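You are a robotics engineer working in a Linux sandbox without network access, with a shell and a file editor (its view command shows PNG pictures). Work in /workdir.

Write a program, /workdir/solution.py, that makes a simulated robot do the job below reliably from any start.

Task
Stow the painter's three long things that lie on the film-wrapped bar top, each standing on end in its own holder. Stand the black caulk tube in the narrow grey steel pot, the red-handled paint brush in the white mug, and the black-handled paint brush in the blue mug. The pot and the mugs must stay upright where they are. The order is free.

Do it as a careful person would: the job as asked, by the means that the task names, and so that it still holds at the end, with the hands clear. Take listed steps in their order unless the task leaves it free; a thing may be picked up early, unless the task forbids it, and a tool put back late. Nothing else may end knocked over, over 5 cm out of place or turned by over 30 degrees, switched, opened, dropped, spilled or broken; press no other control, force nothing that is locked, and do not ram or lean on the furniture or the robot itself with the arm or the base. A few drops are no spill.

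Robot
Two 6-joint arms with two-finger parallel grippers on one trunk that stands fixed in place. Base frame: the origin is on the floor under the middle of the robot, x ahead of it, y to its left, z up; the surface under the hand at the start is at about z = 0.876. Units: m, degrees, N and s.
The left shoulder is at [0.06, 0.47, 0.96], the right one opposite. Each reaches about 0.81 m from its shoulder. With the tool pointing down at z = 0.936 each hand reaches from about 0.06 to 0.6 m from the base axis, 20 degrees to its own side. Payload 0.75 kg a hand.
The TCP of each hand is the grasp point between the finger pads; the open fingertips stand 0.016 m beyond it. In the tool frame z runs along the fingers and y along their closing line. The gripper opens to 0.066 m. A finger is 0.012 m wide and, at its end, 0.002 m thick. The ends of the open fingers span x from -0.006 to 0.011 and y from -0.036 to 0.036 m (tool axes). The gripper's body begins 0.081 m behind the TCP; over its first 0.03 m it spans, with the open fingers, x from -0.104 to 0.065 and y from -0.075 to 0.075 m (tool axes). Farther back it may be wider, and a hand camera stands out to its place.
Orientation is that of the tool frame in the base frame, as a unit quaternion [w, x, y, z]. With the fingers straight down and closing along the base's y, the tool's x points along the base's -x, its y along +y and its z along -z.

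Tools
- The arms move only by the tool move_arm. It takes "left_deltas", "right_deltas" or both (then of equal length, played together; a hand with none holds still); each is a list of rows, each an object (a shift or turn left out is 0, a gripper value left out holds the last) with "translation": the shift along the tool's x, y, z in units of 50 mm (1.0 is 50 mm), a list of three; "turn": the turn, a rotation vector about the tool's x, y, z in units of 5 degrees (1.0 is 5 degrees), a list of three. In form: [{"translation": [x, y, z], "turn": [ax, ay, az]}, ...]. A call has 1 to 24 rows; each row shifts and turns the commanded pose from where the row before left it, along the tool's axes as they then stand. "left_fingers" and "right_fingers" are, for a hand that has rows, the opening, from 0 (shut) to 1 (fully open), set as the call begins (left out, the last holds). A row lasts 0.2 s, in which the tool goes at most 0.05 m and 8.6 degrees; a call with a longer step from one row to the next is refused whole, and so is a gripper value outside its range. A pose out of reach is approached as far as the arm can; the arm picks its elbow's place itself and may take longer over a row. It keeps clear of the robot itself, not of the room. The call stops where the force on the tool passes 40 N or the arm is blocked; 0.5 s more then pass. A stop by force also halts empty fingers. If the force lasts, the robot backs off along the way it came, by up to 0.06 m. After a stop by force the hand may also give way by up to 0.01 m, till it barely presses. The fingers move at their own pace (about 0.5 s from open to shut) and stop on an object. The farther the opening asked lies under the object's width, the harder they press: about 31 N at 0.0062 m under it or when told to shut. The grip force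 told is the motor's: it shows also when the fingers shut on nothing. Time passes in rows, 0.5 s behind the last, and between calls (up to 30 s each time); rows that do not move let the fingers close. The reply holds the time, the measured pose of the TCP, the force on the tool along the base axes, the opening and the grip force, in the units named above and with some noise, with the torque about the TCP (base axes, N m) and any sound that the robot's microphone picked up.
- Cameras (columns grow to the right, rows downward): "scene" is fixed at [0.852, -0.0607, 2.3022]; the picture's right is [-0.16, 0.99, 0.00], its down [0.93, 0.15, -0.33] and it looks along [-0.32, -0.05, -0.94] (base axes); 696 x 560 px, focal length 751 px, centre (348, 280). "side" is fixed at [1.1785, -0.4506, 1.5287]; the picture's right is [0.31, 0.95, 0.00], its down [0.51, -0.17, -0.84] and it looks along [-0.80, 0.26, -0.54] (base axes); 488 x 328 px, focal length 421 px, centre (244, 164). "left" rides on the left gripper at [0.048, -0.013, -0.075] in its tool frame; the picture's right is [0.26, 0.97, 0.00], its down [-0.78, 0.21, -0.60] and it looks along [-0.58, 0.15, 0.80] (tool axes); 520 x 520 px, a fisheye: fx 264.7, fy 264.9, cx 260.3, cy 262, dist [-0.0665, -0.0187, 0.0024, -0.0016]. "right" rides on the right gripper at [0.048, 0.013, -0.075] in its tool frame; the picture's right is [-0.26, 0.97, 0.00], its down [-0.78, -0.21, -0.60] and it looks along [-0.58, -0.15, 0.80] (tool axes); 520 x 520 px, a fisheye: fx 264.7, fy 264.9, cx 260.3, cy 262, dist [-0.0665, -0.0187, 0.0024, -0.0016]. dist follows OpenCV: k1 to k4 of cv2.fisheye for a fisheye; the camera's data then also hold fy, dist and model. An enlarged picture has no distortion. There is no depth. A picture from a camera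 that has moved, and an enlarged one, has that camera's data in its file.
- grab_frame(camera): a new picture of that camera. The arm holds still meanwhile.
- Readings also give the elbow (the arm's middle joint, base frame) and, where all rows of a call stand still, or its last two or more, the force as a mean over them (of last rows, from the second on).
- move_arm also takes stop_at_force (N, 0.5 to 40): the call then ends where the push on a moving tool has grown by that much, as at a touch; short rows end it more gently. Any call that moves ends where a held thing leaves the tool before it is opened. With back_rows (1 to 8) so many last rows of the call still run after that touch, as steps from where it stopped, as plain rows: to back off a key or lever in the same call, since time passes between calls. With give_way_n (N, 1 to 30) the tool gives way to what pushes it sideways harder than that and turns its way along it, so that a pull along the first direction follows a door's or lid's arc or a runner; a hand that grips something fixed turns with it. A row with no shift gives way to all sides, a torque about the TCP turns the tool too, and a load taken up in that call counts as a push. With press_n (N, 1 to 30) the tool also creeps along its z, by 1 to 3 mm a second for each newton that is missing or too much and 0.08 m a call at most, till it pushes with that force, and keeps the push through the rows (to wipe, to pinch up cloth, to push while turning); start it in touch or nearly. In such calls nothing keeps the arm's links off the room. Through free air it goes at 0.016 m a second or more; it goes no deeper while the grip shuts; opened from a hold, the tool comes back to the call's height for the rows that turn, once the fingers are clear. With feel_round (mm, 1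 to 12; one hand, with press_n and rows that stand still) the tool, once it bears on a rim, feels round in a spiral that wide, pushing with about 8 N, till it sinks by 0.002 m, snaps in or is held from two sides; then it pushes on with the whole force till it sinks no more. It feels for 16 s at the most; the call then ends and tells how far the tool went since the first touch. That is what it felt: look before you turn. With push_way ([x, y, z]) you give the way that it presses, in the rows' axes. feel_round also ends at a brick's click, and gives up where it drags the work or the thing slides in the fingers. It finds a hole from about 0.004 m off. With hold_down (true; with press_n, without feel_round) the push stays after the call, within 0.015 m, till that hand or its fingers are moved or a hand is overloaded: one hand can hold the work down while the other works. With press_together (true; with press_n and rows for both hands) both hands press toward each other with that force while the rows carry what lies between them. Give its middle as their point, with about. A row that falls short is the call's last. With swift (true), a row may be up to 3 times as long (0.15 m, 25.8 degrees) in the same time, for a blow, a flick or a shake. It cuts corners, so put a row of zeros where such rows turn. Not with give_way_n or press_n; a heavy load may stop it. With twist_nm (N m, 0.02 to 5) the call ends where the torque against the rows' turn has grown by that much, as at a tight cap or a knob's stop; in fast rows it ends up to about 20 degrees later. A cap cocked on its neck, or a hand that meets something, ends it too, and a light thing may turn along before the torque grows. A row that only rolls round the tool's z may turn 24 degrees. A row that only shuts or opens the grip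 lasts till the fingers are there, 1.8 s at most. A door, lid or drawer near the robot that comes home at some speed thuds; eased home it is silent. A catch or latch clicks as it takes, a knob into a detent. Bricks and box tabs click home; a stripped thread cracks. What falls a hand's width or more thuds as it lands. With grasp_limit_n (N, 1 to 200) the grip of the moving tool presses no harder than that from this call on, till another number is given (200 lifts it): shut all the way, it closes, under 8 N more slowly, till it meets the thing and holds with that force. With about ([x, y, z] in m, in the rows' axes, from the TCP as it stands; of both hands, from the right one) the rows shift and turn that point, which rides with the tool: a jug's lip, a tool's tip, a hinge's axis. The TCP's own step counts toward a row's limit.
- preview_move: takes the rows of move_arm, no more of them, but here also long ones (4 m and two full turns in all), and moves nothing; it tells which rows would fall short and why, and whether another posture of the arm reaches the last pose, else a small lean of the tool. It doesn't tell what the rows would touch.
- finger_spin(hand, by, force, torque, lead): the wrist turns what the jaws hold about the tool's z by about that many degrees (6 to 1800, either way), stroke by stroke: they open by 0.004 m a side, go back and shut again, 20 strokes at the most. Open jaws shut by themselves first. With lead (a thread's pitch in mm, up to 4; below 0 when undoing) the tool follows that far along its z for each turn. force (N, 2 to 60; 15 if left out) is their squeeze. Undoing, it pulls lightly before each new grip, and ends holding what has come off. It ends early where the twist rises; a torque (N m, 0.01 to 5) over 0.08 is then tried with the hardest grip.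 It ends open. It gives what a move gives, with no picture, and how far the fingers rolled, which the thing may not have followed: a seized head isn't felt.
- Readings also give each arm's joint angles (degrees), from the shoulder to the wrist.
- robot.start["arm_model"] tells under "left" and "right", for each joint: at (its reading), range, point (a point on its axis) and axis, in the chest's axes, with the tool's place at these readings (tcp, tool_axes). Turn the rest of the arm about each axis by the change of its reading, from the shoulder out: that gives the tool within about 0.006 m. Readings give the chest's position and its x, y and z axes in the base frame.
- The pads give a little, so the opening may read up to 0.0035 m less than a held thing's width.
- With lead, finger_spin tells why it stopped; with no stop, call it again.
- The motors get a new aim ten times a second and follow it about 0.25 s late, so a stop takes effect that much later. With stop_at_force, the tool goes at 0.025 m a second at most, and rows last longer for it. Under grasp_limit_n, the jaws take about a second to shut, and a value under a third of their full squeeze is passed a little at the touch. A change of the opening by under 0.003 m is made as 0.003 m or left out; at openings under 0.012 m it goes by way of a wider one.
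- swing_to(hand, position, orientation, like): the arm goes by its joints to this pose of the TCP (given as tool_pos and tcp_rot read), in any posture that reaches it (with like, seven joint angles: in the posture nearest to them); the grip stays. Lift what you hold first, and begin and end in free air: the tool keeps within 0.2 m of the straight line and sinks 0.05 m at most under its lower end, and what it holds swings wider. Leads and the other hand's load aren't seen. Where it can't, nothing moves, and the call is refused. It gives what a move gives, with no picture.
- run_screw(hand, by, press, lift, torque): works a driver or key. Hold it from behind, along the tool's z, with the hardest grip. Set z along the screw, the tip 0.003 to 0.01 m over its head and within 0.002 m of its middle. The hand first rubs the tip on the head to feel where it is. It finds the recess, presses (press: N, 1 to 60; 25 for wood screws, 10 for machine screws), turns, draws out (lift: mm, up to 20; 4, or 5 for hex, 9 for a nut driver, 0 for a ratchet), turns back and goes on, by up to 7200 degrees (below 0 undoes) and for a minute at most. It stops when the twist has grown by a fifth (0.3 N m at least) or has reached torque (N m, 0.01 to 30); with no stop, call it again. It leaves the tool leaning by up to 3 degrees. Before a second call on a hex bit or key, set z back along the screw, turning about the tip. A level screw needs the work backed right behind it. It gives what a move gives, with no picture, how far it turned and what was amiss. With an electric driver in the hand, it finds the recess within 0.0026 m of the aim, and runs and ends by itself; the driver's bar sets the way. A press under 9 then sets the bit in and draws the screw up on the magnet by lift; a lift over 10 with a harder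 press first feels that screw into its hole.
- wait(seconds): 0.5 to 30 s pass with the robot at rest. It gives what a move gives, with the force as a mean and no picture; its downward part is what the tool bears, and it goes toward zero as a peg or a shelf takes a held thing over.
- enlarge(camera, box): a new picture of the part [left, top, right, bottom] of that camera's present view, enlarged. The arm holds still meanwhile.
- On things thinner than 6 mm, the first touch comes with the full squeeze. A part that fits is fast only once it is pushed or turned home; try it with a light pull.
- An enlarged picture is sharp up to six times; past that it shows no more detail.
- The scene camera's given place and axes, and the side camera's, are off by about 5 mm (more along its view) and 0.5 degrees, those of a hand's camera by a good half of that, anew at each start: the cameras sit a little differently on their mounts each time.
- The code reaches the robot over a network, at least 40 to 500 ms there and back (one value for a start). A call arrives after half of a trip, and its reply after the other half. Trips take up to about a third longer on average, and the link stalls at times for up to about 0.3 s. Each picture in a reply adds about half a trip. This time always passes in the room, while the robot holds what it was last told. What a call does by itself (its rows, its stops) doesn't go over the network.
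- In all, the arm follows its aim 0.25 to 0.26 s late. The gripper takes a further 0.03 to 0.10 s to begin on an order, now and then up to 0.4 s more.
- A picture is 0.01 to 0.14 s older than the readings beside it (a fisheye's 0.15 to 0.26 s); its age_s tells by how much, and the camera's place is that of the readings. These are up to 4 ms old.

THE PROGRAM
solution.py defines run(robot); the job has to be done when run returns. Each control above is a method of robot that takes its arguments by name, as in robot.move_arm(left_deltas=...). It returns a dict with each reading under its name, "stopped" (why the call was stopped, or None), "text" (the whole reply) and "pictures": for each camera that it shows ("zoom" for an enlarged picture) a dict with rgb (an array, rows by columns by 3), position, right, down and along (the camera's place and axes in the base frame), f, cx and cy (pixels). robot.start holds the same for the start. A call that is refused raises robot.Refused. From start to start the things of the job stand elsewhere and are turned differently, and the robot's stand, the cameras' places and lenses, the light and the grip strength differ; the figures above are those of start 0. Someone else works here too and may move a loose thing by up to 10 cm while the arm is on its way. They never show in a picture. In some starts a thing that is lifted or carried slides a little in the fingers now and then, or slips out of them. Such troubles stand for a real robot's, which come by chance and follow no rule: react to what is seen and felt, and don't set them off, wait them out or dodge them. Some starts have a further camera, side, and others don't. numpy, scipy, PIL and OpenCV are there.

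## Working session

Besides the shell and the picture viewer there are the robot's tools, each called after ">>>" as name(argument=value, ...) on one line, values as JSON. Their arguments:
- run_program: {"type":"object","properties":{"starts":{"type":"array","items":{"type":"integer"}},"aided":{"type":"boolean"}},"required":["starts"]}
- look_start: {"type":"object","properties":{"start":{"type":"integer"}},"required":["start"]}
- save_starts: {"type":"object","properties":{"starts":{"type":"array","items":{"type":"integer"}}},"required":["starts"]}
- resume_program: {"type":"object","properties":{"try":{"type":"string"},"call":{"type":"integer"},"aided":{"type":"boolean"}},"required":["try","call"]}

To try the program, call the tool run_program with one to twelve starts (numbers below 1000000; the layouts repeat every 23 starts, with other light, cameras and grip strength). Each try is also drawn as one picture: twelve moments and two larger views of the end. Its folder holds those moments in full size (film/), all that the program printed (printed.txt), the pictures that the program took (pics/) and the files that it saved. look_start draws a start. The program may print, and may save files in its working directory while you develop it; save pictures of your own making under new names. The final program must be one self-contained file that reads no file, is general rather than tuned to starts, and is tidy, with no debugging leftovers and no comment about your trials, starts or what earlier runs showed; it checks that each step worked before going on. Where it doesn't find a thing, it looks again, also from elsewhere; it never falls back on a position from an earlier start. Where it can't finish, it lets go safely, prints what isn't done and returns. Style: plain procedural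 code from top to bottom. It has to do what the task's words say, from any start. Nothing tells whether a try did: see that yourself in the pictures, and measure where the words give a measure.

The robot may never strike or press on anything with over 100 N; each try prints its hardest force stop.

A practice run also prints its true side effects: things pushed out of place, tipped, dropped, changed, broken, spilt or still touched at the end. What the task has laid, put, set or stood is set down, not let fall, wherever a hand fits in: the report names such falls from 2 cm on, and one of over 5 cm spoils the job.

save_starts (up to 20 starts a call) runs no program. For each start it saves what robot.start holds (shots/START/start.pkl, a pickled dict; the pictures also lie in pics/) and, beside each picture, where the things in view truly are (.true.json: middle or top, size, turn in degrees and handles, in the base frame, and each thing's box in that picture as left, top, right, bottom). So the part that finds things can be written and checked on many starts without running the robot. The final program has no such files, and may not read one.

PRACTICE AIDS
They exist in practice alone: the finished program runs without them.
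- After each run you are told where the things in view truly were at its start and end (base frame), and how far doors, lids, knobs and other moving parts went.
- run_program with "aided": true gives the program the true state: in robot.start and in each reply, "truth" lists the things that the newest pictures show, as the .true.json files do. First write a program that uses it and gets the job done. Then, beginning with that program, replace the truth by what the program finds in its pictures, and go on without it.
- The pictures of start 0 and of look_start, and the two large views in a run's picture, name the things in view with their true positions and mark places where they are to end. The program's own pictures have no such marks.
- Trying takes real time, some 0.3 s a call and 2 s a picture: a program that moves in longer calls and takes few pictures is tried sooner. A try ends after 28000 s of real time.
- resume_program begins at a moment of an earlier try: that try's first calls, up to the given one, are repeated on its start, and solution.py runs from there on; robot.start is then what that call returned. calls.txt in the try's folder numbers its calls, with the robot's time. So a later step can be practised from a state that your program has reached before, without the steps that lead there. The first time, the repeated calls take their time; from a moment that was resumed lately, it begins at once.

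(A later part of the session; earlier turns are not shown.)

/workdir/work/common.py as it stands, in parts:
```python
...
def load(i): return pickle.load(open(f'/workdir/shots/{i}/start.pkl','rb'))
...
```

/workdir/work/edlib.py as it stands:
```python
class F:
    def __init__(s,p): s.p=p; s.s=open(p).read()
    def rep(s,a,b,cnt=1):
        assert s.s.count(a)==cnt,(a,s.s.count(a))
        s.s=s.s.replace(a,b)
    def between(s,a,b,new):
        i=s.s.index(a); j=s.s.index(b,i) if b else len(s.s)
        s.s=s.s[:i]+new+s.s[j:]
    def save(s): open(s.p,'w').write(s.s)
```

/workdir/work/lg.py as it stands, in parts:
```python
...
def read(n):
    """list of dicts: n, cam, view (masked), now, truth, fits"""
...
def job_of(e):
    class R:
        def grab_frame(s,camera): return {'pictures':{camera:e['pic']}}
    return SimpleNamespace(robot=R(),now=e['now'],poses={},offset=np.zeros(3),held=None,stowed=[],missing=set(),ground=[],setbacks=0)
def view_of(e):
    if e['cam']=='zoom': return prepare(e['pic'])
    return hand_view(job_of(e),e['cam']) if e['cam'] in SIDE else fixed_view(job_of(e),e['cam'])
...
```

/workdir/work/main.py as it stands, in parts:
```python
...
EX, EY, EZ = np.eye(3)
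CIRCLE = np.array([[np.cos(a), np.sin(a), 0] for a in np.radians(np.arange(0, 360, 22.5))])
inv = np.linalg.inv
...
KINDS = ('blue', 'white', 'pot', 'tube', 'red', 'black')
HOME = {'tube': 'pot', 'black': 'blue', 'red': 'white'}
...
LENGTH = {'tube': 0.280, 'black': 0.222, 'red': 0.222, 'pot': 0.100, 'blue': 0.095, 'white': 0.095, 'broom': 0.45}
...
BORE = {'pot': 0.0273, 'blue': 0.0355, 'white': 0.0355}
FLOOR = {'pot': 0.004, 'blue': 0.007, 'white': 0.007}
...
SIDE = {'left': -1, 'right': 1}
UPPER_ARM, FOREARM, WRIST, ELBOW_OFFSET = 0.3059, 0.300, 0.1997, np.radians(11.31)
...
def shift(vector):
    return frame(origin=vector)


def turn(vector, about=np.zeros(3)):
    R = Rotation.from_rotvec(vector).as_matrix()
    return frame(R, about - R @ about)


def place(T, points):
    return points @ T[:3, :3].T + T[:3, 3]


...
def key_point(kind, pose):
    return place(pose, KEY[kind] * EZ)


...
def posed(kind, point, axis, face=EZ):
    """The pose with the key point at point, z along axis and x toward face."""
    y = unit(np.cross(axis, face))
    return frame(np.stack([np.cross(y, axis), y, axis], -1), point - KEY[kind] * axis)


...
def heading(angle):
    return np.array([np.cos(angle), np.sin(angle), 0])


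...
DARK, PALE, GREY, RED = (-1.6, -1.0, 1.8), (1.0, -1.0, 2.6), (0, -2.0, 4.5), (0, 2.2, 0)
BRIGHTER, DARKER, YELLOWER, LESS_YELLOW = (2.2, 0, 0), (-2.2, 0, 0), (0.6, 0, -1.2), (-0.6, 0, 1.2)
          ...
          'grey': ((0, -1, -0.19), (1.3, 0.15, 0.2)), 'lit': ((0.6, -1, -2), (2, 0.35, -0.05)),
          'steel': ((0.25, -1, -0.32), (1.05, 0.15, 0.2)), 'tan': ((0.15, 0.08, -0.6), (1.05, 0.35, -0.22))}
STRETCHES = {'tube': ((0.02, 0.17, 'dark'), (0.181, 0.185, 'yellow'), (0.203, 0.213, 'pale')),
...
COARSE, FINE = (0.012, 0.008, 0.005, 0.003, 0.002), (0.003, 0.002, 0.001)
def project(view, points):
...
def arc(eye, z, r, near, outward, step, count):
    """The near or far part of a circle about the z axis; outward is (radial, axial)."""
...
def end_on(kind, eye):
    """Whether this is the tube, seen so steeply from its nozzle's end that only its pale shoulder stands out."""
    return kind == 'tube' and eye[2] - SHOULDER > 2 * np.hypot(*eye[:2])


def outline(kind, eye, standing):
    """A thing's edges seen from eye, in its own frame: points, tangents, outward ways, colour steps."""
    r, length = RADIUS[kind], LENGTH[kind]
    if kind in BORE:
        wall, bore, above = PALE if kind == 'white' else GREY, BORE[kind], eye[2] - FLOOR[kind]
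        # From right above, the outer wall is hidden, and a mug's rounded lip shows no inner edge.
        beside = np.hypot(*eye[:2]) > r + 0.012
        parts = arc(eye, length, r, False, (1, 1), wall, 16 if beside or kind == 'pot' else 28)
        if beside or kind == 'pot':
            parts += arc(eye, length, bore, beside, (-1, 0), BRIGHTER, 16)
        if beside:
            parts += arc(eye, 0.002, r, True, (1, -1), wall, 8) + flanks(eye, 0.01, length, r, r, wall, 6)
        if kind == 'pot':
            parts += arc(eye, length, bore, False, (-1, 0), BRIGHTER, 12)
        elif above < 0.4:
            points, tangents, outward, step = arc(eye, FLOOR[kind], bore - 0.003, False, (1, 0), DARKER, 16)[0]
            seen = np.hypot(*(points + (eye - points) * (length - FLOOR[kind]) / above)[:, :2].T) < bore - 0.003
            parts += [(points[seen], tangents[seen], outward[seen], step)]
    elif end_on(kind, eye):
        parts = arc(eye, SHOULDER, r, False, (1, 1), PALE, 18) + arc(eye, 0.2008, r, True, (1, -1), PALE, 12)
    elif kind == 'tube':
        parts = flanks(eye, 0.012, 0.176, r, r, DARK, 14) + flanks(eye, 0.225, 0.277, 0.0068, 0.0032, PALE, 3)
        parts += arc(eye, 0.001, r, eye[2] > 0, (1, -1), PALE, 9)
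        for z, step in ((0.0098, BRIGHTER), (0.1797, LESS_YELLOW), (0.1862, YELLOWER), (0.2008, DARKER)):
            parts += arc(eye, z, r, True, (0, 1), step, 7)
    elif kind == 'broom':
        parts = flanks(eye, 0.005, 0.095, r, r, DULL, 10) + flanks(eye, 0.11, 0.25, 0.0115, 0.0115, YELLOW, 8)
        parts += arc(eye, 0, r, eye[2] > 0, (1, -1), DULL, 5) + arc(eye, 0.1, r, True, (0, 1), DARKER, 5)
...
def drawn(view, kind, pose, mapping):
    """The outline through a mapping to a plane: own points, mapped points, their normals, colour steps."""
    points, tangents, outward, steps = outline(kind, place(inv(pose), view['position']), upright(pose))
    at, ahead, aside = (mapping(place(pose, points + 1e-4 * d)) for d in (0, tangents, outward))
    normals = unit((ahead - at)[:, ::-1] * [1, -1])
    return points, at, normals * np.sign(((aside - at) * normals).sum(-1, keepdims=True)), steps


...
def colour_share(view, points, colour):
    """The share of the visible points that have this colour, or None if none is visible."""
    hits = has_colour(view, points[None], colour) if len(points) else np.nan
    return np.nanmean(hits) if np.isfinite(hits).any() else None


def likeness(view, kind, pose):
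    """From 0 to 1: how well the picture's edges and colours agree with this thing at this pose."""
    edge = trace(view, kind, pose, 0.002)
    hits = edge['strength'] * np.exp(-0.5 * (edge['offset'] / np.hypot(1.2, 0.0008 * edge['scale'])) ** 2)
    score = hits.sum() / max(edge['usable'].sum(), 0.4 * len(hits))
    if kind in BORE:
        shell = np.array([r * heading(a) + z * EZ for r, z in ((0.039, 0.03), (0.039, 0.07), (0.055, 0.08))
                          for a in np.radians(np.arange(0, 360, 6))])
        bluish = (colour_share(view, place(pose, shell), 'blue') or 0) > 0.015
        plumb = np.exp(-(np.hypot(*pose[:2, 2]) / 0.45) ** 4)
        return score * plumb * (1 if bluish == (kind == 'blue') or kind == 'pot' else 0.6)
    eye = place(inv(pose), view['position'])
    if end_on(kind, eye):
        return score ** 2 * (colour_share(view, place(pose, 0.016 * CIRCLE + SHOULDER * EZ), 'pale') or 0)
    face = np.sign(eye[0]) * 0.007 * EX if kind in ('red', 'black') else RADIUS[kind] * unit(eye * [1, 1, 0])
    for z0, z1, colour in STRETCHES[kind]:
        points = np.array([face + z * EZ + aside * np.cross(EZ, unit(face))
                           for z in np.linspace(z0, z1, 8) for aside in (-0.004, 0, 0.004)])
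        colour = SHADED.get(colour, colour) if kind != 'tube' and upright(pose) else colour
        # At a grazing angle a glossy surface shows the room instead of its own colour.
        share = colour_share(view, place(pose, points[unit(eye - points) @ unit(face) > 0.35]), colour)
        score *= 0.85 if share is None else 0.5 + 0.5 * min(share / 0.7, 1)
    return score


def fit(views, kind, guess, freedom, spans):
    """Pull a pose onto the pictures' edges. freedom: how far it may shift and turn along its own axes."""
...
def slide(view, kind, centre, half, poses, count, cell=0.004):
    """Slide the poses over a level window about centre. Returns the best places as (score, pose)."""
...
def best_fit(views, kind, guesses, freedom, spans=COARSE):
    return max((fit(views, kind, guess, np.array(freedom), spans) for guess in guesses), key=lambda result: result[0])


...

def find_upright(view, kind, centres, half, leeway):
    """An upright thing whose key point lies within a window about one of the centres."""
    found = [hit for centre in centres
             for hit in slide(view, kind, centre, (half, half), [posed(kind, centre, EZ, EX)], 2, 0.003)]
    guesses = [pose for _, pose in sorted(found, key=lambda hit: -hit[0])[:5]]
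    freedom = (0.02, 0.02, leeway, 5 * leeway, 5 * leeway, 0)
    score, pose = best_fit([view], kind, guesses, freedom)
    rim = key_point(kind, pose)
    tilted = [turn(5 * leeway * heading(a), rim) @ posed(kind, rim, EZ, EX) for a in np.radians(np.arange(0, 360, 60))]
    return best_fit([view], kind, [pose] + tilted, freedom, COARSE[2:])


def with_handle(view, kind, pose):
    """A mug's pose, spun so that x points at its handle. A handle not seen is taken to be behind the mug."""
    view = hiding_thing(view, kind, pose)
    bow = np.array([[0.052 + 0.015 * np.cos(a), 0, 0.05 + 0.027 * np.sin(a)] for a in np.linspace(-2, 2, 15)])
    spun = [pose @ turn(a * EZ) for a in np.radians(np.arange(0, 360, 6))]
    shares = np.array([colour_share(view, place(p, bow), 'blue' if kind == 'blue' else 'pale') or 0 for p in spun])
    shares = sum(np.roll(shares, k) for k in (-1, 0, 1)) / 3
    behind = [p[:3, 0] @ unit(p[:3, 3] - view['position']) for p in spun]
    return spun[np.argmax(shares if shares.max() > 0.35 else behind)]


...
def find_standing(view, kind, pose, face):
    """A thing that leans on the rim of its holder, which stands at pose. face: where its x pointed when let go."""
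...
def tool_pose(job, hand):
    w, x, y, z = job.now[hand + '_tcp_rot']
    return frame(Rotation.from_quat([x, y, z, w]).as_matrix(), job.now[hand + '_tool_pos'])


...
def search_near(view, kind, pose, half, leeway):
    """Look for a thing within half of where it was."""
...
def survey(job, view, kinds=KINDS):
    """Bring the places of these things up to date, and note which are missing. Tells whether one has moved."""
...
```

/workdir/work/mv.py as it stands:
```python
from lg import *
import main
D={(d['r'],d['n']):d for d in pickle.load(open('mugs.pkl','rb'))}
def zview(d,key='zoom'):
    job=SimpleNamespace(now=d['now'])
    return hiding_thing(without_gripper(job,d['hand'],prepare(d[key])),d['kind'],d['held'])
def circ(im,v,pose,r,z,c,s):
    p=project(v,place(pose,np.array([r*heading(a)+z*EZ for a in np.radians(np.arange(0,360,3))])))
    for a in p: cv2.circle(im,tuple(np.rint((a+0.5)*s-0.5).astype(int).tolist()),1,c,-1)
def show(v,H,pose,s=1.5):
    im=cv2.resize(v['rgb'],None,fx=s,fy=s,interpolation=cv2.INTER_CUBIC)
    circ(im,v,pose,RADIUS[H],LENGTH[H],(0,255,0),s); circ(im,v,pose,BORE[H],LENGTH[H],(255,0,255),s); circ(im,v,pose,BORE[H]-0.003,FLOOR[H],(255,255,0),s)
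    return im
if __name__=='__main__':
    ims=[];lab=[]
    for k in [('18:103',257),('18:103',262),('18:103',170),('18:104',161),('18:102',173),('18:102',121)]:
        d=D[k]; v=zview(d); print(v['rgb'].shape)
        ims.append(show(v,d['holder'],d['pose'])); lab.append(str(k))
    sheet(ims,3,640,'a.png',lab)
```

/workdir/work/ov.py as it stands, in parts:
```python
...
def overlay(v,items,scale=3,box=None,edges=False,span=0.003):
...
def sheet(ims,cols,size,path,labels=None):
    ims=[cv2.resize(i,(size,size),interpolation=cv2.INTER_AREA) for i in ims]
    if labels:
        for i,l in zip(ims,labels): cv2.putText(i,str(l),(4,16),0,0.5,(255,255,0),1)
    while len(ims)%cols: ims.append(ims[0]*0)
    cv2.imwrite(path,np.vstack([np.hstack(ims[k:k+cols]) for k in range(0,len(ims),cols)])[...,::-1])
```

```bash
cd /workdir/work; python3 - <<'E'
from edlib import F
f=F('main.py')
f.rep('''def outline(kind, eye, standing):''','''def on_floor(kind, eye, points):
    """Which of these points on a mug's floor are seen through its mouth, by an eye near enough to tell."""
    crossing = points + (eye - points) * (LENGTH[kind] - FLOOR[kind]) / (eye[2] - FLOOR[kind])
    return (np.hypot(*crossing[:, :2].T) < BORE[kind] - 0.003) & (eye[2] < 0.45)


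def outline(kind, eye, standing):''')
f.rep("wall, bore, above = PALE if kind == 'white' else GREY, BORE[kind], eye[2] - FLOOR[kind]","wall, bore = PALE if kind == 'white' else GREY, BORE[kind]")
f.between("        elif above < 0.4:","    elif end_on(kind, eye):","""        else:
            points, tangents, outward, step = arc(eye, FLOOR[kind], bore - 0.002, False, (1, 0), DARKER, 16)[0]
            seen = on_floor(kind, eye, points)
            parts += [(points[seen], tangents[seen], outward[seen], step)]
""")
f.between("    if kind in BORE:\n        shell","    if end_on(kind, eye):\n        return score ** 2","""    eye = place(inv(pose), view['position'])
    if kind in BORE:
        score *= np.exp(-(np.hypot(*pose[:2, 2]) / 0.35) ** 4)
        if kind == 'pot':
            return score
        shell = np.array([r * heading(a) + z * EZ for r, z in ((0.039, 0.03), (0.039, 0.07), (0.055, 0.08))
                          for a in np.radians(np.arange(0, 360, 6))])
        bluish = (colour_share(view, place(pose, shell), 'blue') or 0) > 0.015
        floor = np.vstack([0.015 * CIRCLE, 0.028 * CIRCLE]) + FLOOR[kind] * EZ
        dim = colour_share(view, place(pose, floor[on_floor(kind, eye, floor)]), 'dim')
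        return score * (1 if bluish == (kind == 'blue') else 0.6) * (1 if dim is None else 0.6 + 0.4 * dim)
""")
f.rep("""          'steel': ((0.25, -1, -0.32), (1.05, 0.15, 0.2)), 'tan': ((0.15, 0.08, -0.6), (1.05, 0.35, -0.22))}""",
"""          'steel': ((0.25, -1, -0.32), (1.05, 0.15, 0.2)), 'tan': ((0.15, 0.08, -0.6), (1.05, 0.35, -0.22)),
          'dim': ((0, -2, -2), (0.62, 2, 2))}""")
f.rep("""        score *= 0.85 if share is None else 0.5 + 0.5 * min(share / 0.7, 1)
    return score
""","""        score *= 0.85 if share is None else 0.5 + 0.5 * min(share / 0.7, 1)
    if kind == 'black':
        score *= 1 - (colour_share(view, place(pose, np.outer(np.linspace(0.02, 0.12, 10), EZ)), 'red') or 0)
    return score
""")
f.between("def find_upright(","def with_handle(",'''def find_upright(view, kind, centres, half, leeway):
    """An upright thing whose key point lies within a window about one of the centres."""
    found = [hit for centre in centres
             for hit in slide(view, kind, centre, (half, half), [posed(kind, centre, EZ, EX)], 2, 0.003)]
    guesses = [pose for _, pose in sorted(found, key=lambda hit: -hit[0])[:5]]
    freedom = (0.02, 0.02, leeway, 5 * leeway, 5 * leeway, 0)
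    score, pose = best_fit([view], kind, guesses, freedom)
    rim = key_point(kind, pose)
    tilted = [turn(tilt * heading(a), rim) @ posed(kind, rim, EZ, EX)
              for tilt in np.arange(0.06, 18 * leeway, 0.06) for a in np.arange(0, 6.2, 0.06 / tilt)]
    return best_fit([view], kind, [pose] + tilted, freedom, COARSE[1:])


''')
f.save()
E
cat > mv4.py <<'E'
# first looks: search from the wide view, then zoom
from mv import *
import time
REF=pickle.load(open('mugref.pkl','rb'))
for k,d in D.items():
    H=d['holder']
    if not d['first'] or (k[0]=='18:101' and (k[1]>235 or 140<k[1]<200)): continue
    w=zview(d,'wide'); v=zview(d); ref=REF.get(k,d['pose'])
    out=[]
    for off in ((0,0,0),(0.04,0.02,0.015),(-0.03,-0.04,-0.015)):
        t=time.time()
        s,p=search_near(w,H,posed(H,key_point(H,ref)+off,EZ,EX),0.06,0.012)
        s2,p2=best_fit([v],H,[p],(0.004,0.004,0.006,0.03,0.03,0),(0.008,0.005)+FINE)
        out.append('%.2f %.2f %s %s'%(s,s2,np.round((key_point(H,p2)-key_point(H,ref))*1000).astype(int),np.round((p2-ref)[:2,2],2)))
    print(k,H,np.round(ref[:2,2],2),*out,'%.1fs'%(time.time()-t),sep=' | ')
E
OMP_NUM_THREADS=1 python3 mv4.py
```

```text
('14:1', 83) | blue | [ 0.01 -0.02] | 0.77 0.69 [ 0  0 -1] [ 0. -0.] | 0.77 0.69 [ 0  0 -1] [ 0. -0.] | 0.77 0.69 [ 0  0 -1] [ 0. -0.] | 0.5s
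('14:1', 187) | white | [ 0.1  -0.02] | 0.67 0.39 [  4   1 -11] [-0.27  0.03] | 0.69 0.09 [2 1 4] [-0.31 -0.  ] | 0.68 0.34 [  5   1 -17] [-0.32  0.01] | 0.5s
('14:4', 143) | blue | [-0.06  0.03] | 0.58 0.89 [0 0 0] [0.   0.01] | 0.58 0.89 [0 0 0] [0.   0.01] | 0.58 0.89 [0 0 0] [0.   0.01] | 0.5s
('14:4', 197) | white | [-0.03  0.02] | 0.66 0.60 [0 0 0] [-0.  0.] | 0.66 0.60 [0 0 0] [-0.  0.] | 0.66 0.60 [0 0 0] [-0.  0.] | 0.5s
('14:4', 279) | pot | [-0.01  0.02] | 0.73 0.74 [ 1  0 -2] [-0.02 -0.  ] | 0.72 0.73 [-1  0  3] [0.03 0.01] | 0.73 0.75 [ 1  0 -1] [-0.01 -0.  ] | 0.4s
('14:4', 294) | pot | [-0.    0.01] | 0.75 0.75 [ 1  0 -3] [-0.02 -0.  ] | 0.74 0.75 [ 2  0 -5] [-0.04 -0.01] | 0.74 0.75 [ 2  0 -4] [-0.03 -0.  ] | 0.5s
('14:4', 335) | pot | [-0.    0.02] | 0.74 0.71 [ 1  0 -2] [-0.02 -0.  ] | 0.74 0.71 [ 1  0 -2] [-0.01 -0.  ] | 0.74 0.72 [ 0  0 -1] [-0.01 -0.  ] | 0.5s
('14:10', 55) | pot | [0.01 0.05] | 0.76 0.76 [0 0 0] [-0. -0.] | 0.76 0.76 [0 0 0] [-0. -0.] | 0.76 0.76 [0 0 0] [-0. -0.] | 0.5s
('14:10', 134) | blue | [-0.04 -0.03] | 0.90 0.83 [0 0 0] [ 0.01 -0.01] | 0.90 0.83 [0 0 0] [ 0.01 -0.01] | 0.90 0.83 [0 0 0] [ 0.01 -0.01] | 0.5s
('14:10', 210) | white | [ 0.   -0.06] | 0.67 0.55 [0 0 0] [-0.  0.] | 0.67 0.55 [0 0 0] [-0.  0.] | 0.67 0.55 [0 0 0] [-0.  0.] | 0.5s
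('14:10', 227) | white | [ 0.   -0.06] | 0.73 0.59 [0 0 0] [-0.    0.01] | 0.73 0.59 [0 0 0] [-0.    0.01] | 0.73 0.59 [0 0 0] [-0.    0.01] | 0.5s
('14:10', 243) | white | [ 0.   -0.05] | 0.67 0.58 [0 0 0] [-0.  0.] | 0.68 0.58 [0 0 0] [-0.  0.] | 0.67 0.58 [0 0 0] [ 0. -0.] | 0.5s
('18:101', 35) | pot | [0.01 0.01] | 0.81 0.76 [0 0 0] [-0. -0.] | 0.81 0.77 [0 0 0] [-0. -0.] | 0.80 0.72 [ 2  0 -5] [-0.04 -0.  ] | 0.4s
('18:101', 127) | blue | [-0.06  0.1 ] | 0.85 0.75 [0 0 0] [0. 0.] | 0.85 0.75 [0 0 0] [0. 0.] | 0.85 0.75 [0 0 0] [0. 0.] | 0.5s
('18:101', 138) | blue | [-0.06  0.1 ] | 0.86 0.77 [0 0 0] [0. 0.] | 0.86 0.77 [0 0 0] [0. 0.] | 0.86 0.77 [0 0 0] [0. 0.] | 0.5s
('18:101', 221) | white | [-0.05  0.07] | 0.95 0.80 [0 0 0] [-0.01 -0.01] | 0.95 0.80 [0 0 0] [-0.01 -0.01] | 0.95 0.80 [0 0 0] [-0.01 -0.01] | 0.5s
('18:102', 30) | pot | [-0.01  0.04] | 0.66 0.65 [-1  0  1] [-0. -0.] | 0.65 0.65 [-2  0  4] [-0.01 -0.  ] | 0.67 0.67 [ 2  0 -4] [0.01 0.  ] | 0.4s
('18:102', 118) | blue | [-0.02 -0.03] | 0.57 0.92 [ 0 -1 -2] [-0.01 -0.01] | 0.57 0.92 [ 0 -1 -2] [-0.01 -0.01] | 0.57 0.92 [ 0 -1 -2] [-0.01 -0.01] | 0.5s
('18:102', 168) | white | [ 0.03 -0.05] | 0.91 0.71 [0 0 0] [-0.01  0.  ] | 0.91 0.71 [0 0 0] [-0.01  0.  ] | 0.92 0.71 [0 0 0] [-0.01  0.  ] | 0.4s
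('18:103', 26) | pot | [-0.03 -0.02] | 0.78 0.75 [0 0 0] [-0. -0.] | 0.78 0.75 [0 0 0] [0. 0.] | 0.78 0.75 [0 0 0] [0. 0.] | 0.4s
('18:103', 165) | blue | [0.09 0.16] | 0.59 0.56 [-1  0  1] [-0.23 -0.08] | 0.55 0.55 [-1  0  1] [-0.23 -0.07] | 0.53 0.82 [0 0 0] [0.   0.01] | 0.5s
('18:103', 237) | white | [-0.01  0.18] | 0.84 0.70 [0 0 0] [-0.01 -0.01] | 0.84 0.70 [0 0 0] [-0.01 -0.01] | 0.84 0.70 [0 0 0] [-0.01 -0.01] | 0.5s
('18:103', 251) | white | [0.   0.17] | 0.87 0.71 [0 0 0] [-0.01 -0.01] | 0.87 0.71 [0 0 0] [-0.01 -0.01] | 0.87 0.71 [0 0 0] [-0.01 -0.01] | 0.4s
('18:103', 273) | white | [0.01 0.18] | 0.85 0.73 [0 0 0] [-0.01 -0.01] | 0.86 0.73 [0 0 0] [-0.01 -0.01] | 0.85 0.73 [0 0 0] [-0.01 -0.01] | 0.5s
('18:103', 336) | blue | [0.09 0.16] | 0.59 0.56 [-1  0  1] [-0.21 -0.03] | 0.57 0.46 [-1  0  0] [-0.19  0.06] | 0.59 0.56 [-1  0  1] [-0.21 -0.03] | 0.4s
('18:104', 29) | pot | [-0.02 -0.02] | 0.60 0.66 [ 1  0 -3] [-0.02  0.  ] | 0.58 0.66 [-5  1 11] [ 0.05 -0.01] | 0.63 0.65 [  6  -1 -13] [-0.09  0.01] | 0.4s
('18:104', 106) | blue | [-0.03 -0.02] | 0.89 0.91 [ 0 -1 -6] [-0.01 -0.01] | 0.89 0.91 [ 0 -1 -6] [-0.01 -0.01] | 0.89 0.91 [ 0 -1 -6] [-0.01 -0.01] | 0.4s
('18:104', 156) | white | [ 0.03 -0.03] | 0.92 0.72 [0 0 0] [-0.01 -0.01] | 0.92 0.72 [0 0 0] [-0.01 -0.01] | 0.92 0.72 [0 0 0] [-0.01 -0.01] | 0.4s
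```

```bash
cd /workdir/work; cat > mv5.py <<'E'
from mv import *
ims=[];lab=[]
def show2(v,H,pose,s=1.5):
    im=cv2.resize(v['rgb'],None,fx=s,fy=s,interpolation=cv2.INTER_CUBIC)
    _,at,n,_=drawn(v,H,pose,lambda X:project(v,X))
    for a in at: cv2.circle(im,tuple(np.rint((a+0.5)*s-0.5).astype(int).tolist()),2,(0,255,0),-1)
    return im
for k in [('18:104',29),('18:102',30)]:
    d=D[k]; H=d['holder']; w=zview(d,'wide'); v=zview(d); ref=d['pose']
    for off in ((0,0,0),(0.04,0.02,0.015),(-0.03,-0.04,-0.015)):
        s,p=search_near(w,H,posed(H,key_point(H,ref)+off,EZ,EX),0.06,0.012)
        s2,p2=best_fit([v],H,[p],(0.004,0.004,0.006,0.03,0.03,0),(0.008,0.005)+FINE)
        ims.append(show2(v,H,p2)); lab.append('%s %.2f z%.0f'%(k,s2,key_point(H,p2)[2]*1000))
sheet(ims,3,660,'a.png',lab)
E
OMP_NUM_THREADS=1 python3 mv5.py
```

```text
(no output)
```

View /workdir/work/a.png

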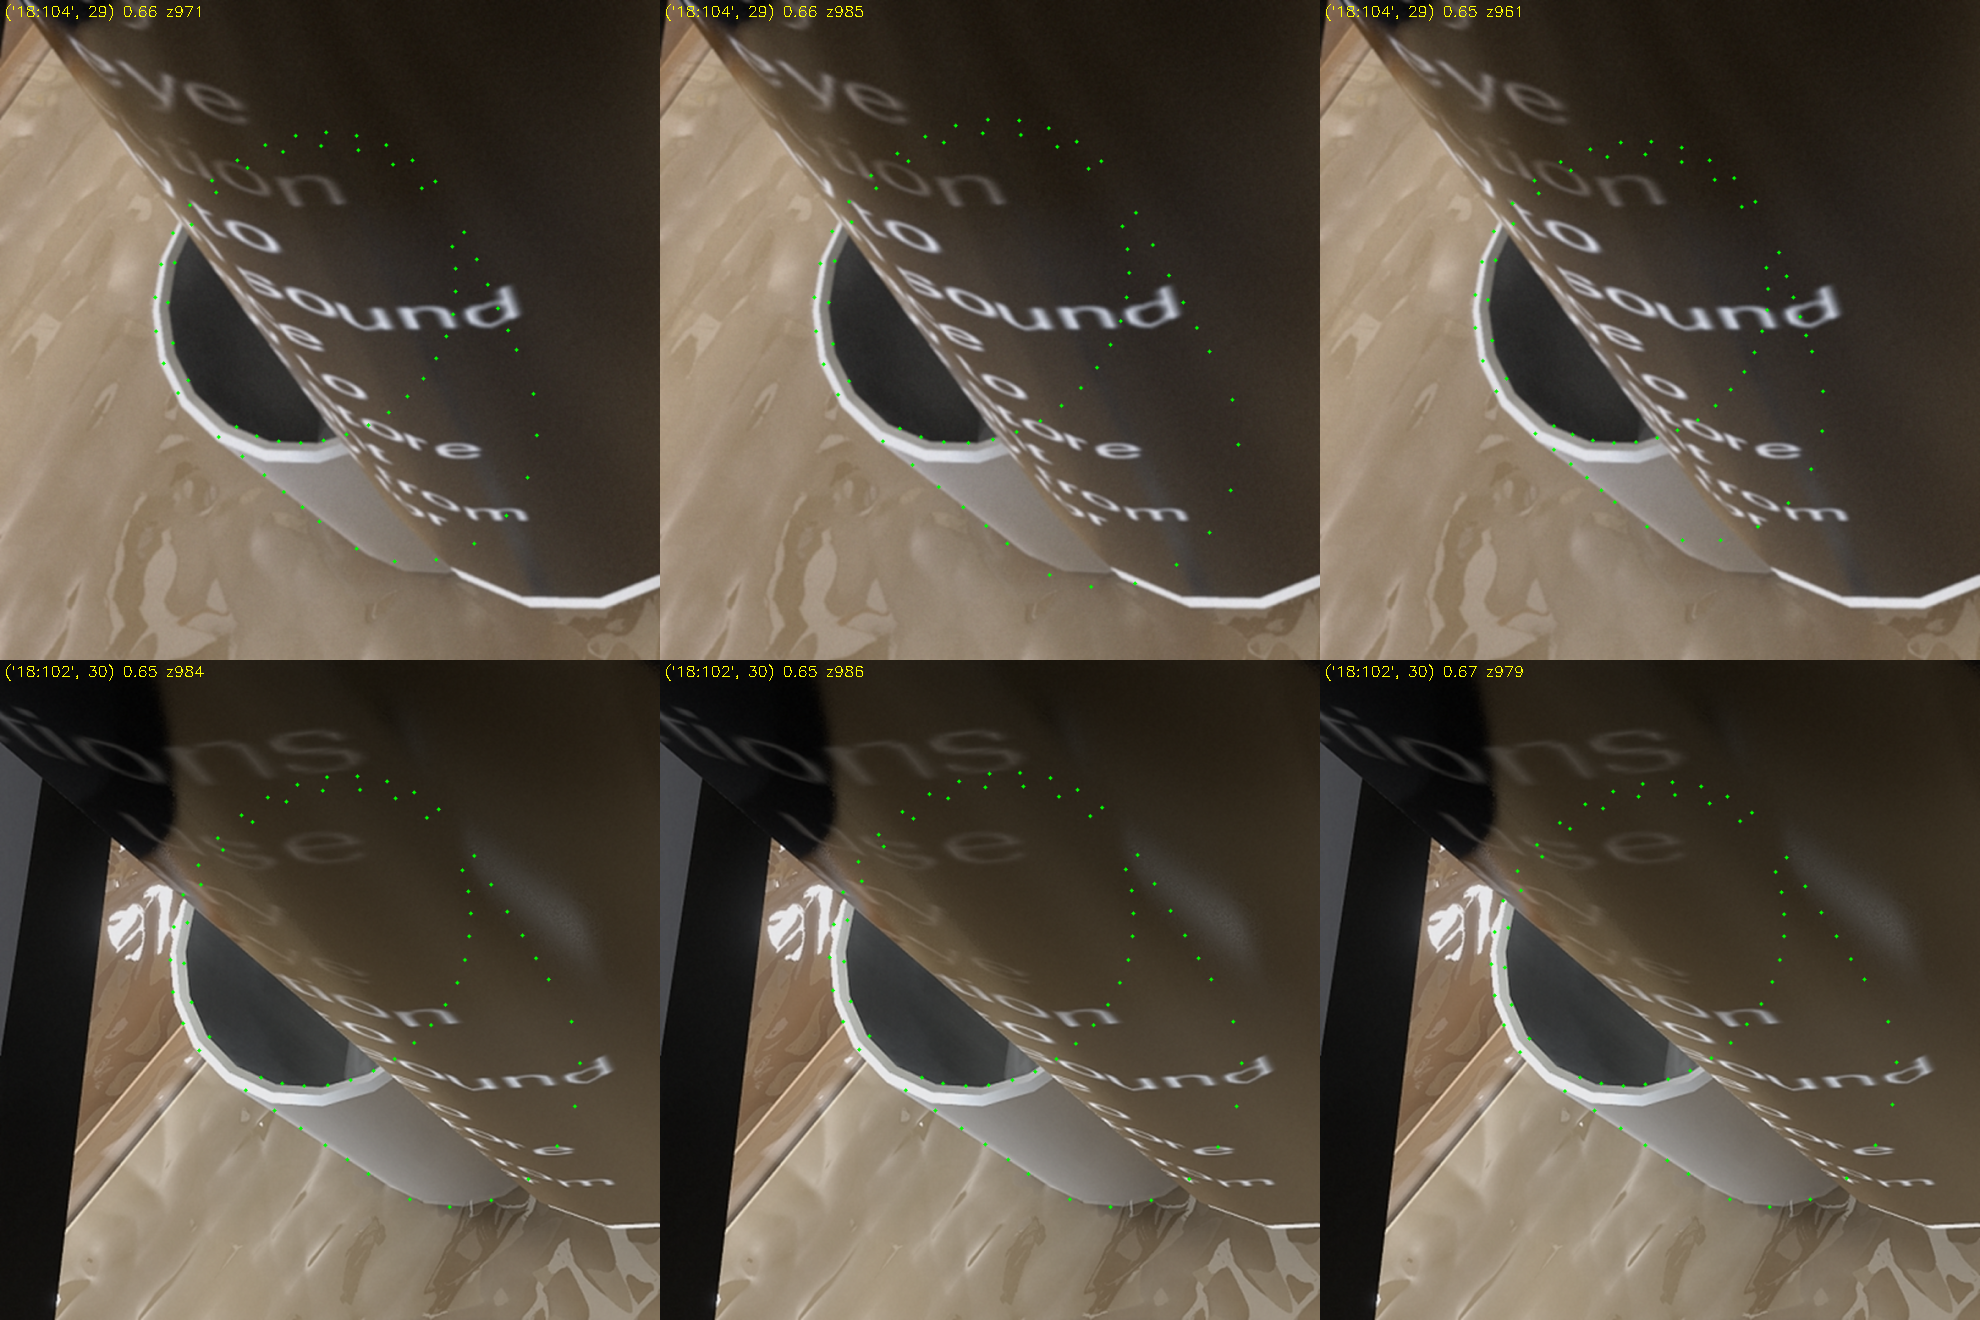

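```bash
cd /workdir/work; cat > mv6.py <<'E'
from mv import *
REF=pickle.load(open('mugref.pkl','rb'))
def wrist(d): return place(tool_pose(SimpleNamespace(now=d['now']),d['hand']),-WRIST*EZ)
prev=None; A=[];B=[]
for k,d in D.items():
    if k not in REF: prev=None; continue
    H=d['holder']; p=REF[k]
    if prev and not d['first']:
        q,w=prev; dw=wrist(d)-w
        pred=np.cross(dw,np.cross(EZ,q[:3,2])); obs=key_point(H,p)-key_point(H,q)
        print(k,H,np.round(dw*1000),'pred',np.round(pred*1000,1),'obs',np.round(obs*1000,1)); A.append(pred);B.append(obs)
    prev=(p,wrist(d))
A,B=np.array(A),np.array(B); print('rms obs',np.sqrt((B**2).mean(0))*1000,'rms rest',np.sqrt(((B-A)**2).mean(0))*1000)
E
OMP_NUM_THREADS=1 python3 mv6.py
```

```text
('14:1', 87) blue [-10.   6. -20.] pred [ 0.2 -0.4 -0.2] obs [-0.8 -1.3 -3.6]
('14:1', 94) blue [ -3.  -1. -51.] pred [ 0.8 -0.6 -0. ] obs [ 2.5  2.5 -3.6]
('14:1', 193) white [-69.  -9. -89.] pred [ 9.  -1.4 -6.9] obs [-4.6 10.5 -6.4]
('14:1', 199) white [ -2.   9. -47.] pred [ 7.6 -0.5 -0.4] obs [-4.3  2.1  9.7]
('14:4', 148) blue [ 1. -4. -5.] pred [-0.3  0.1 -0.2] obs [ 0.1 -0.   0. ]
('14:4', 153) blue [ -0.  -1. -52.] pred [-2.5  1.9 -0. ] obs [-3.7  0.3 -3.1]
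('14:4', 203) white [ -48.  -33. -114.] pred [-3.9  2.1  1.1] obs [-1.8 -1.1 -9.6]
('14:4', 209) white [  8.   6. -47.] pred [-0.5  1.5  0.1] obs [-5.7  0.3  1.1]
('14:10', 138) blue [ -4.  -8. -30.] pred [-1.2 -1.1  0.4] obs [-0.  -1.6 -0.9]
('14:10', 143) blue [  0.  -0. -48.] pred [-2.1 -2.1  0. ] obs [ 0.5 -2.5  0.1]
('14:10', 217) white [ -49.  -23. -116.] pred [ 0.2 -6.6  1.2] obs [ 1.6 -3.2  0.3]
('14:10', 233) white [ -49.  -24. -122.] pred [ 0.2 -7.1  1.3] obs [ 1.6 -3.   0.3]
('14:10', 248) white [ -4.  -6. -41.] pred [ 0.2 -2.2  0.3] obs [ 0.6 -1.6  0.1]
('14:10', 253) white [  2.  -0. -45.] pred [-0.  -2.5  0. ] obs [ 1.6 -2.4 -1. ]
('18:101', 131) blue [-26.  -4. -29.] pred [-1.7  2.9  1.1] obs [-2.1  1.3 -3.6]
('18:101', 142) blue [-23.   2. -42.] pred [-2.6  4.4  1.6] obs [-4.4  1.6 -5.2]
('18:101', 227) white [  2.  15. -35.] pred [-1.7  2.5  0.9] obs [-3.3  1.2 -0.5]
('18:101', 233) white [  1.  -3. -53.] pred [-2.8  4.1 -0.3] obs [-4.   2.9 -2.5]
('18:102', 121) blue [ 0. -1. -3.] pred [-0.1 -0.1  0. ] obs [ 0.3 -0.7 -2.9]
('18:102', 126) blue [ -6.   3. -51.] pred [-1.  -1.7  0. ] obs [-0.2 -2.4 -1.3]
('18:102', 173) white [ 12.   4. -18.] pred [ 0.5 -0.8  0.2] obs [ 0.5 -0.9  0.1]
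('18:102', 179) white [ -0.   1. -51.] pred [ 1.6 -2.6 -0. ] obs [ 1.3 -2.1 -1.1]
('18:103', 170) blue [ 11. -29. -14.] pred [ 1.2  2.2 -3.5] obs [2.9 4.  5.3]
('18:103', 243) white [  8. -31. -27.] pred [-0.2  4.9 -5.5] obs [-5.2  5.7 -6.3]
('18:103', 257) white [ 26. -22. -21.] pred [ 0.1  3.6 -3.7] obs [-4.   3.1 -3.6]
('18:103', 340) blue [-14. -34. -17.] pred [ 1.4  2.7 -6.6] obs [-1.5  5.6 -7.9]
('18:103', 346) blue [ -5.  12. -48.] pred [4.3 7.1 1.4] obs [ 9.2 12.6  1.7]
('18:104', 110) blue [ -6.   6. -29.] pred [-0.7 -0.7  0. ] obs [-1.3 -1.9 -9.2]
('18:104', 115) blue [ -3.   0. -37.] pred [-1.9 -1.2  0.2] obs [-0.8  0.5  4.9]
('18:104', 161) white [  5.   4. -33.] pred [ 1.1 -1.1  0. ] obs [-0.  -1.1 -0.3]
('18:104', 167) white [  0.  -2. -50.] pred [ 1.8 -2.   0.1] obs [ 1.  -1.9 -1.3]
rms obs [3.10456873 3.77866182 4.3252877 ] rms rest [3.88894768 2.9210663  4.13650516]
```

```bash
cd /workdir/work; cat > ss.py <<'E'
from lg import *
import time
ims=[];lab=[]
NM={'sash brush':'red','paint brush':'black','latex caulk tube':'tube'}
for r in ['14:1','14:4','14:10','18:101','18:102','18:103','18:104']:
    E=[e for e in read(r) if e['cam']=='scene' and all(e['now'][h+'_tool_pos'][0]<0.2 for h in SIDE)]
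    job=job_of(E[0]); job.missing=set(KINDS); job.poses={'broom':shift([5,5,5])}; survey(job,view_of(E[0]))
    for e in (E[0],E[-1]):
        v=view_of(e)
        for kind,H in HOME.items():
            if H not in job.poses: continue
            t=[t for t in e['truth'] if NM.get(t['name'])==kind]
            s0,p=search_near(v,H,job.poses[H],0.02,0.003)
            if s0<0.45: p=job.poses[H]
            t0=time.time()
            res=[find_standing(v,kind,p,heading(a)) for a in (0,np.pi/2)]
            sc,th=max(res,key=lambda x:x[0]); seat=inv(p)@th
            print(r,e['n'],kind,'in' if t and t[0]['centre'][2]>0.95 else 'OUT','holder %.2f thing %.2f'%(s0,sc),np.round(seat[:3,3]*1000),'lean %.0f'%np.degrees(np.arccos(seat[2,2])),t and t[0]['tilt'],'%.1fs'%(time.time()-t0))
            if e is E[-1]: ims.append(overlay(v,[(H,p),(kind,th,(255,0,255))],6,'auto')); lab.append(f"{r} {kind} {sc:.2f}")
sheet(ims,6,320,'a.png',lab)
E
OMP_NUM_THREADS=1 python3 ss.py
```

```text
14:1 3 tube OUT holder 0.73 thing 0.13 [-0.  2.  4.] lean 2 93 0.7s
14:1 3 black OUT holder 0.79 thing 0.27 [18. -6.  6.] lean 12 0 7.2s
14:1 3 red OUT holder 0.77 thing 0.17 [-15.  21.  31.] lean 41 0 7.1s
14:1 408 tube in holder 0.73 thing 0.13 [-0.  2.  4.] lean 2 0 0.7s
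14:1 408 black in holder 0.73 thing 0.37 [11. 10.  6.] lean 25 122 7.1s
14:1 408 red in holder 0.66 thing 0.45 [25.  5.  6.] lean 26 142 6.8s
14:4 3 tube OUT holder 0.68 thing 0.00 [-0. -0.  5.] lean 4 93 0.6s
14:4 3 black OUT holder 0.82 thing 0.32 [37. 34. 62.] lean 55 0 7.2s
14:4 3 red OUT holder 0.76 thing 0.19 [-15.  16.  53.] lean 52 0 7.3s
14:4 380 tube in holder 0.37 thing 0.89 [-1. -2.  5.] lean 1 0 0.6s
14:4 380 black in holder 0.80 thing 0.53 [ 5. -0.  5.] lean 13 100 7.8s
14:4 380 red in holder 0.64 thing 0.44 [14. 23. 13.] lean 36 120 7.7s
14:10 3 tube OUT holder 0.79 thing 0.03 [0. 1. 5.] lean 5 93 0.6s
14:10 3 black OUT holder 0.80 thing 0.25 [7. 2. 9.] lean 17 0 7.3s
14:10 3 red OUT holder 0.82 thing 0.23 [-12.   6.   4.] lean 26 0 7.1s
14:10 268 tube in holder 0.52 thing 0.15 [-0. -0.  4.] lean 1 0 0.6s
14:10 268 black in holder 0.73 thing 0.32 [ 6. 11. 12.] lean 23 121 7.0s
14:10 268 red in holder 0.75 thing 0.48 [ -1. -12.   6.] lean 11 100 7.1s
18:101 3 tube OUT holder 0.86 thing 0.02 [ 0. -0.  4.] lean 4 93 0.6s
18:101 3 black OUT holder 0.77 thing 0.25 [ 5. -4.  7.] lean 15 0 6.7s
18:101 3 red OUT holder 0.83 thing 0.25 [-9.  2.  8.] lean 22 0 6.4s
18:101 571 tube in holder 0.56 thing 0.84 [1. 1. 5.] lean 1 0 0.6s
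18:101 571 black OUT holder 0.77 thing 0.24 [13.  1.  8.] lean 13 0 7.2s
18:101 571 red in holder 0.74 thing 0.63 [ 4. -0.  5.] lean 14 78 6.9s
18:102 3 tube OUT holder 0.67 thing 0.02 [0. 1. 4.] lean 3 93 0.6s
18:102 3 black OUT holder 0.80 thing 0.29 [ 26. -19.   7.] lean 4 0 7.2s
18:102 3 red OUT holder 0.82 thing 0.26 [-6. -6. -1.] lean 24 0 7.6s
18:102 193 tube in holder 0.38 thing 0.80 [0. 1. 5.] lean 1 0 0.6s
18:102 193 black in holder 0.78 thing 0.61 [-21.   1.   5.] lean 29 61 7.5s
18:102 193 red in holder 0.70 thing 0.51 [14. 20. 11.] lean 30 120 7.5s
18:103 3 tube OUT holder 0.76 thing 0.01 [0. 0. 4.] lean 1 93 0.6s
18:103 3 black OUT holder 0.85 thing 0.27 [ 14. -15.   7.] lean 9 0 7.9s
18:103 3 red OUT holder 0.82 thing 0.20 [-11.   3.   4.] lean 27 0 7.5s
18:103 369 tube in holder 0.44 thing 0.94 [-0.  2.  4.] lean 0 0 0.6s
18:103 369 black in holder 0.69 thing 0.39 [  8. -12.   8.] lean 15 92 7.1s
18:103 369 red in holder 0.77 thing 0.38 [-4. 22. 10.] lean 31 92 7.4s
18:104 5 tube OUT holder 0.70 thing 0.03 [ 0. -0.  4.] lean 2 93 0.6s
18:104 5 black OUT holder 0.73 thing 0.27 [24. -1. 28.] lean 40 0 7.4s
18:104 5 red OUT holder 0.76 thing 0.23 [-11.  35.  63.] lean 57 0 7.4s
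18:104 184 tube in holder 0.55 thing 0.92 [-0.  1.  4.] lean 1 0 0.6s
18:104 184 black in holder 0.74 thing 0.36 [-7. -3. -1.] lean 23 61 7.1s
18:104 184 red in holder 0.71 thing 0.50 [15. -4.  7.] lean 17 120 7.0s
```

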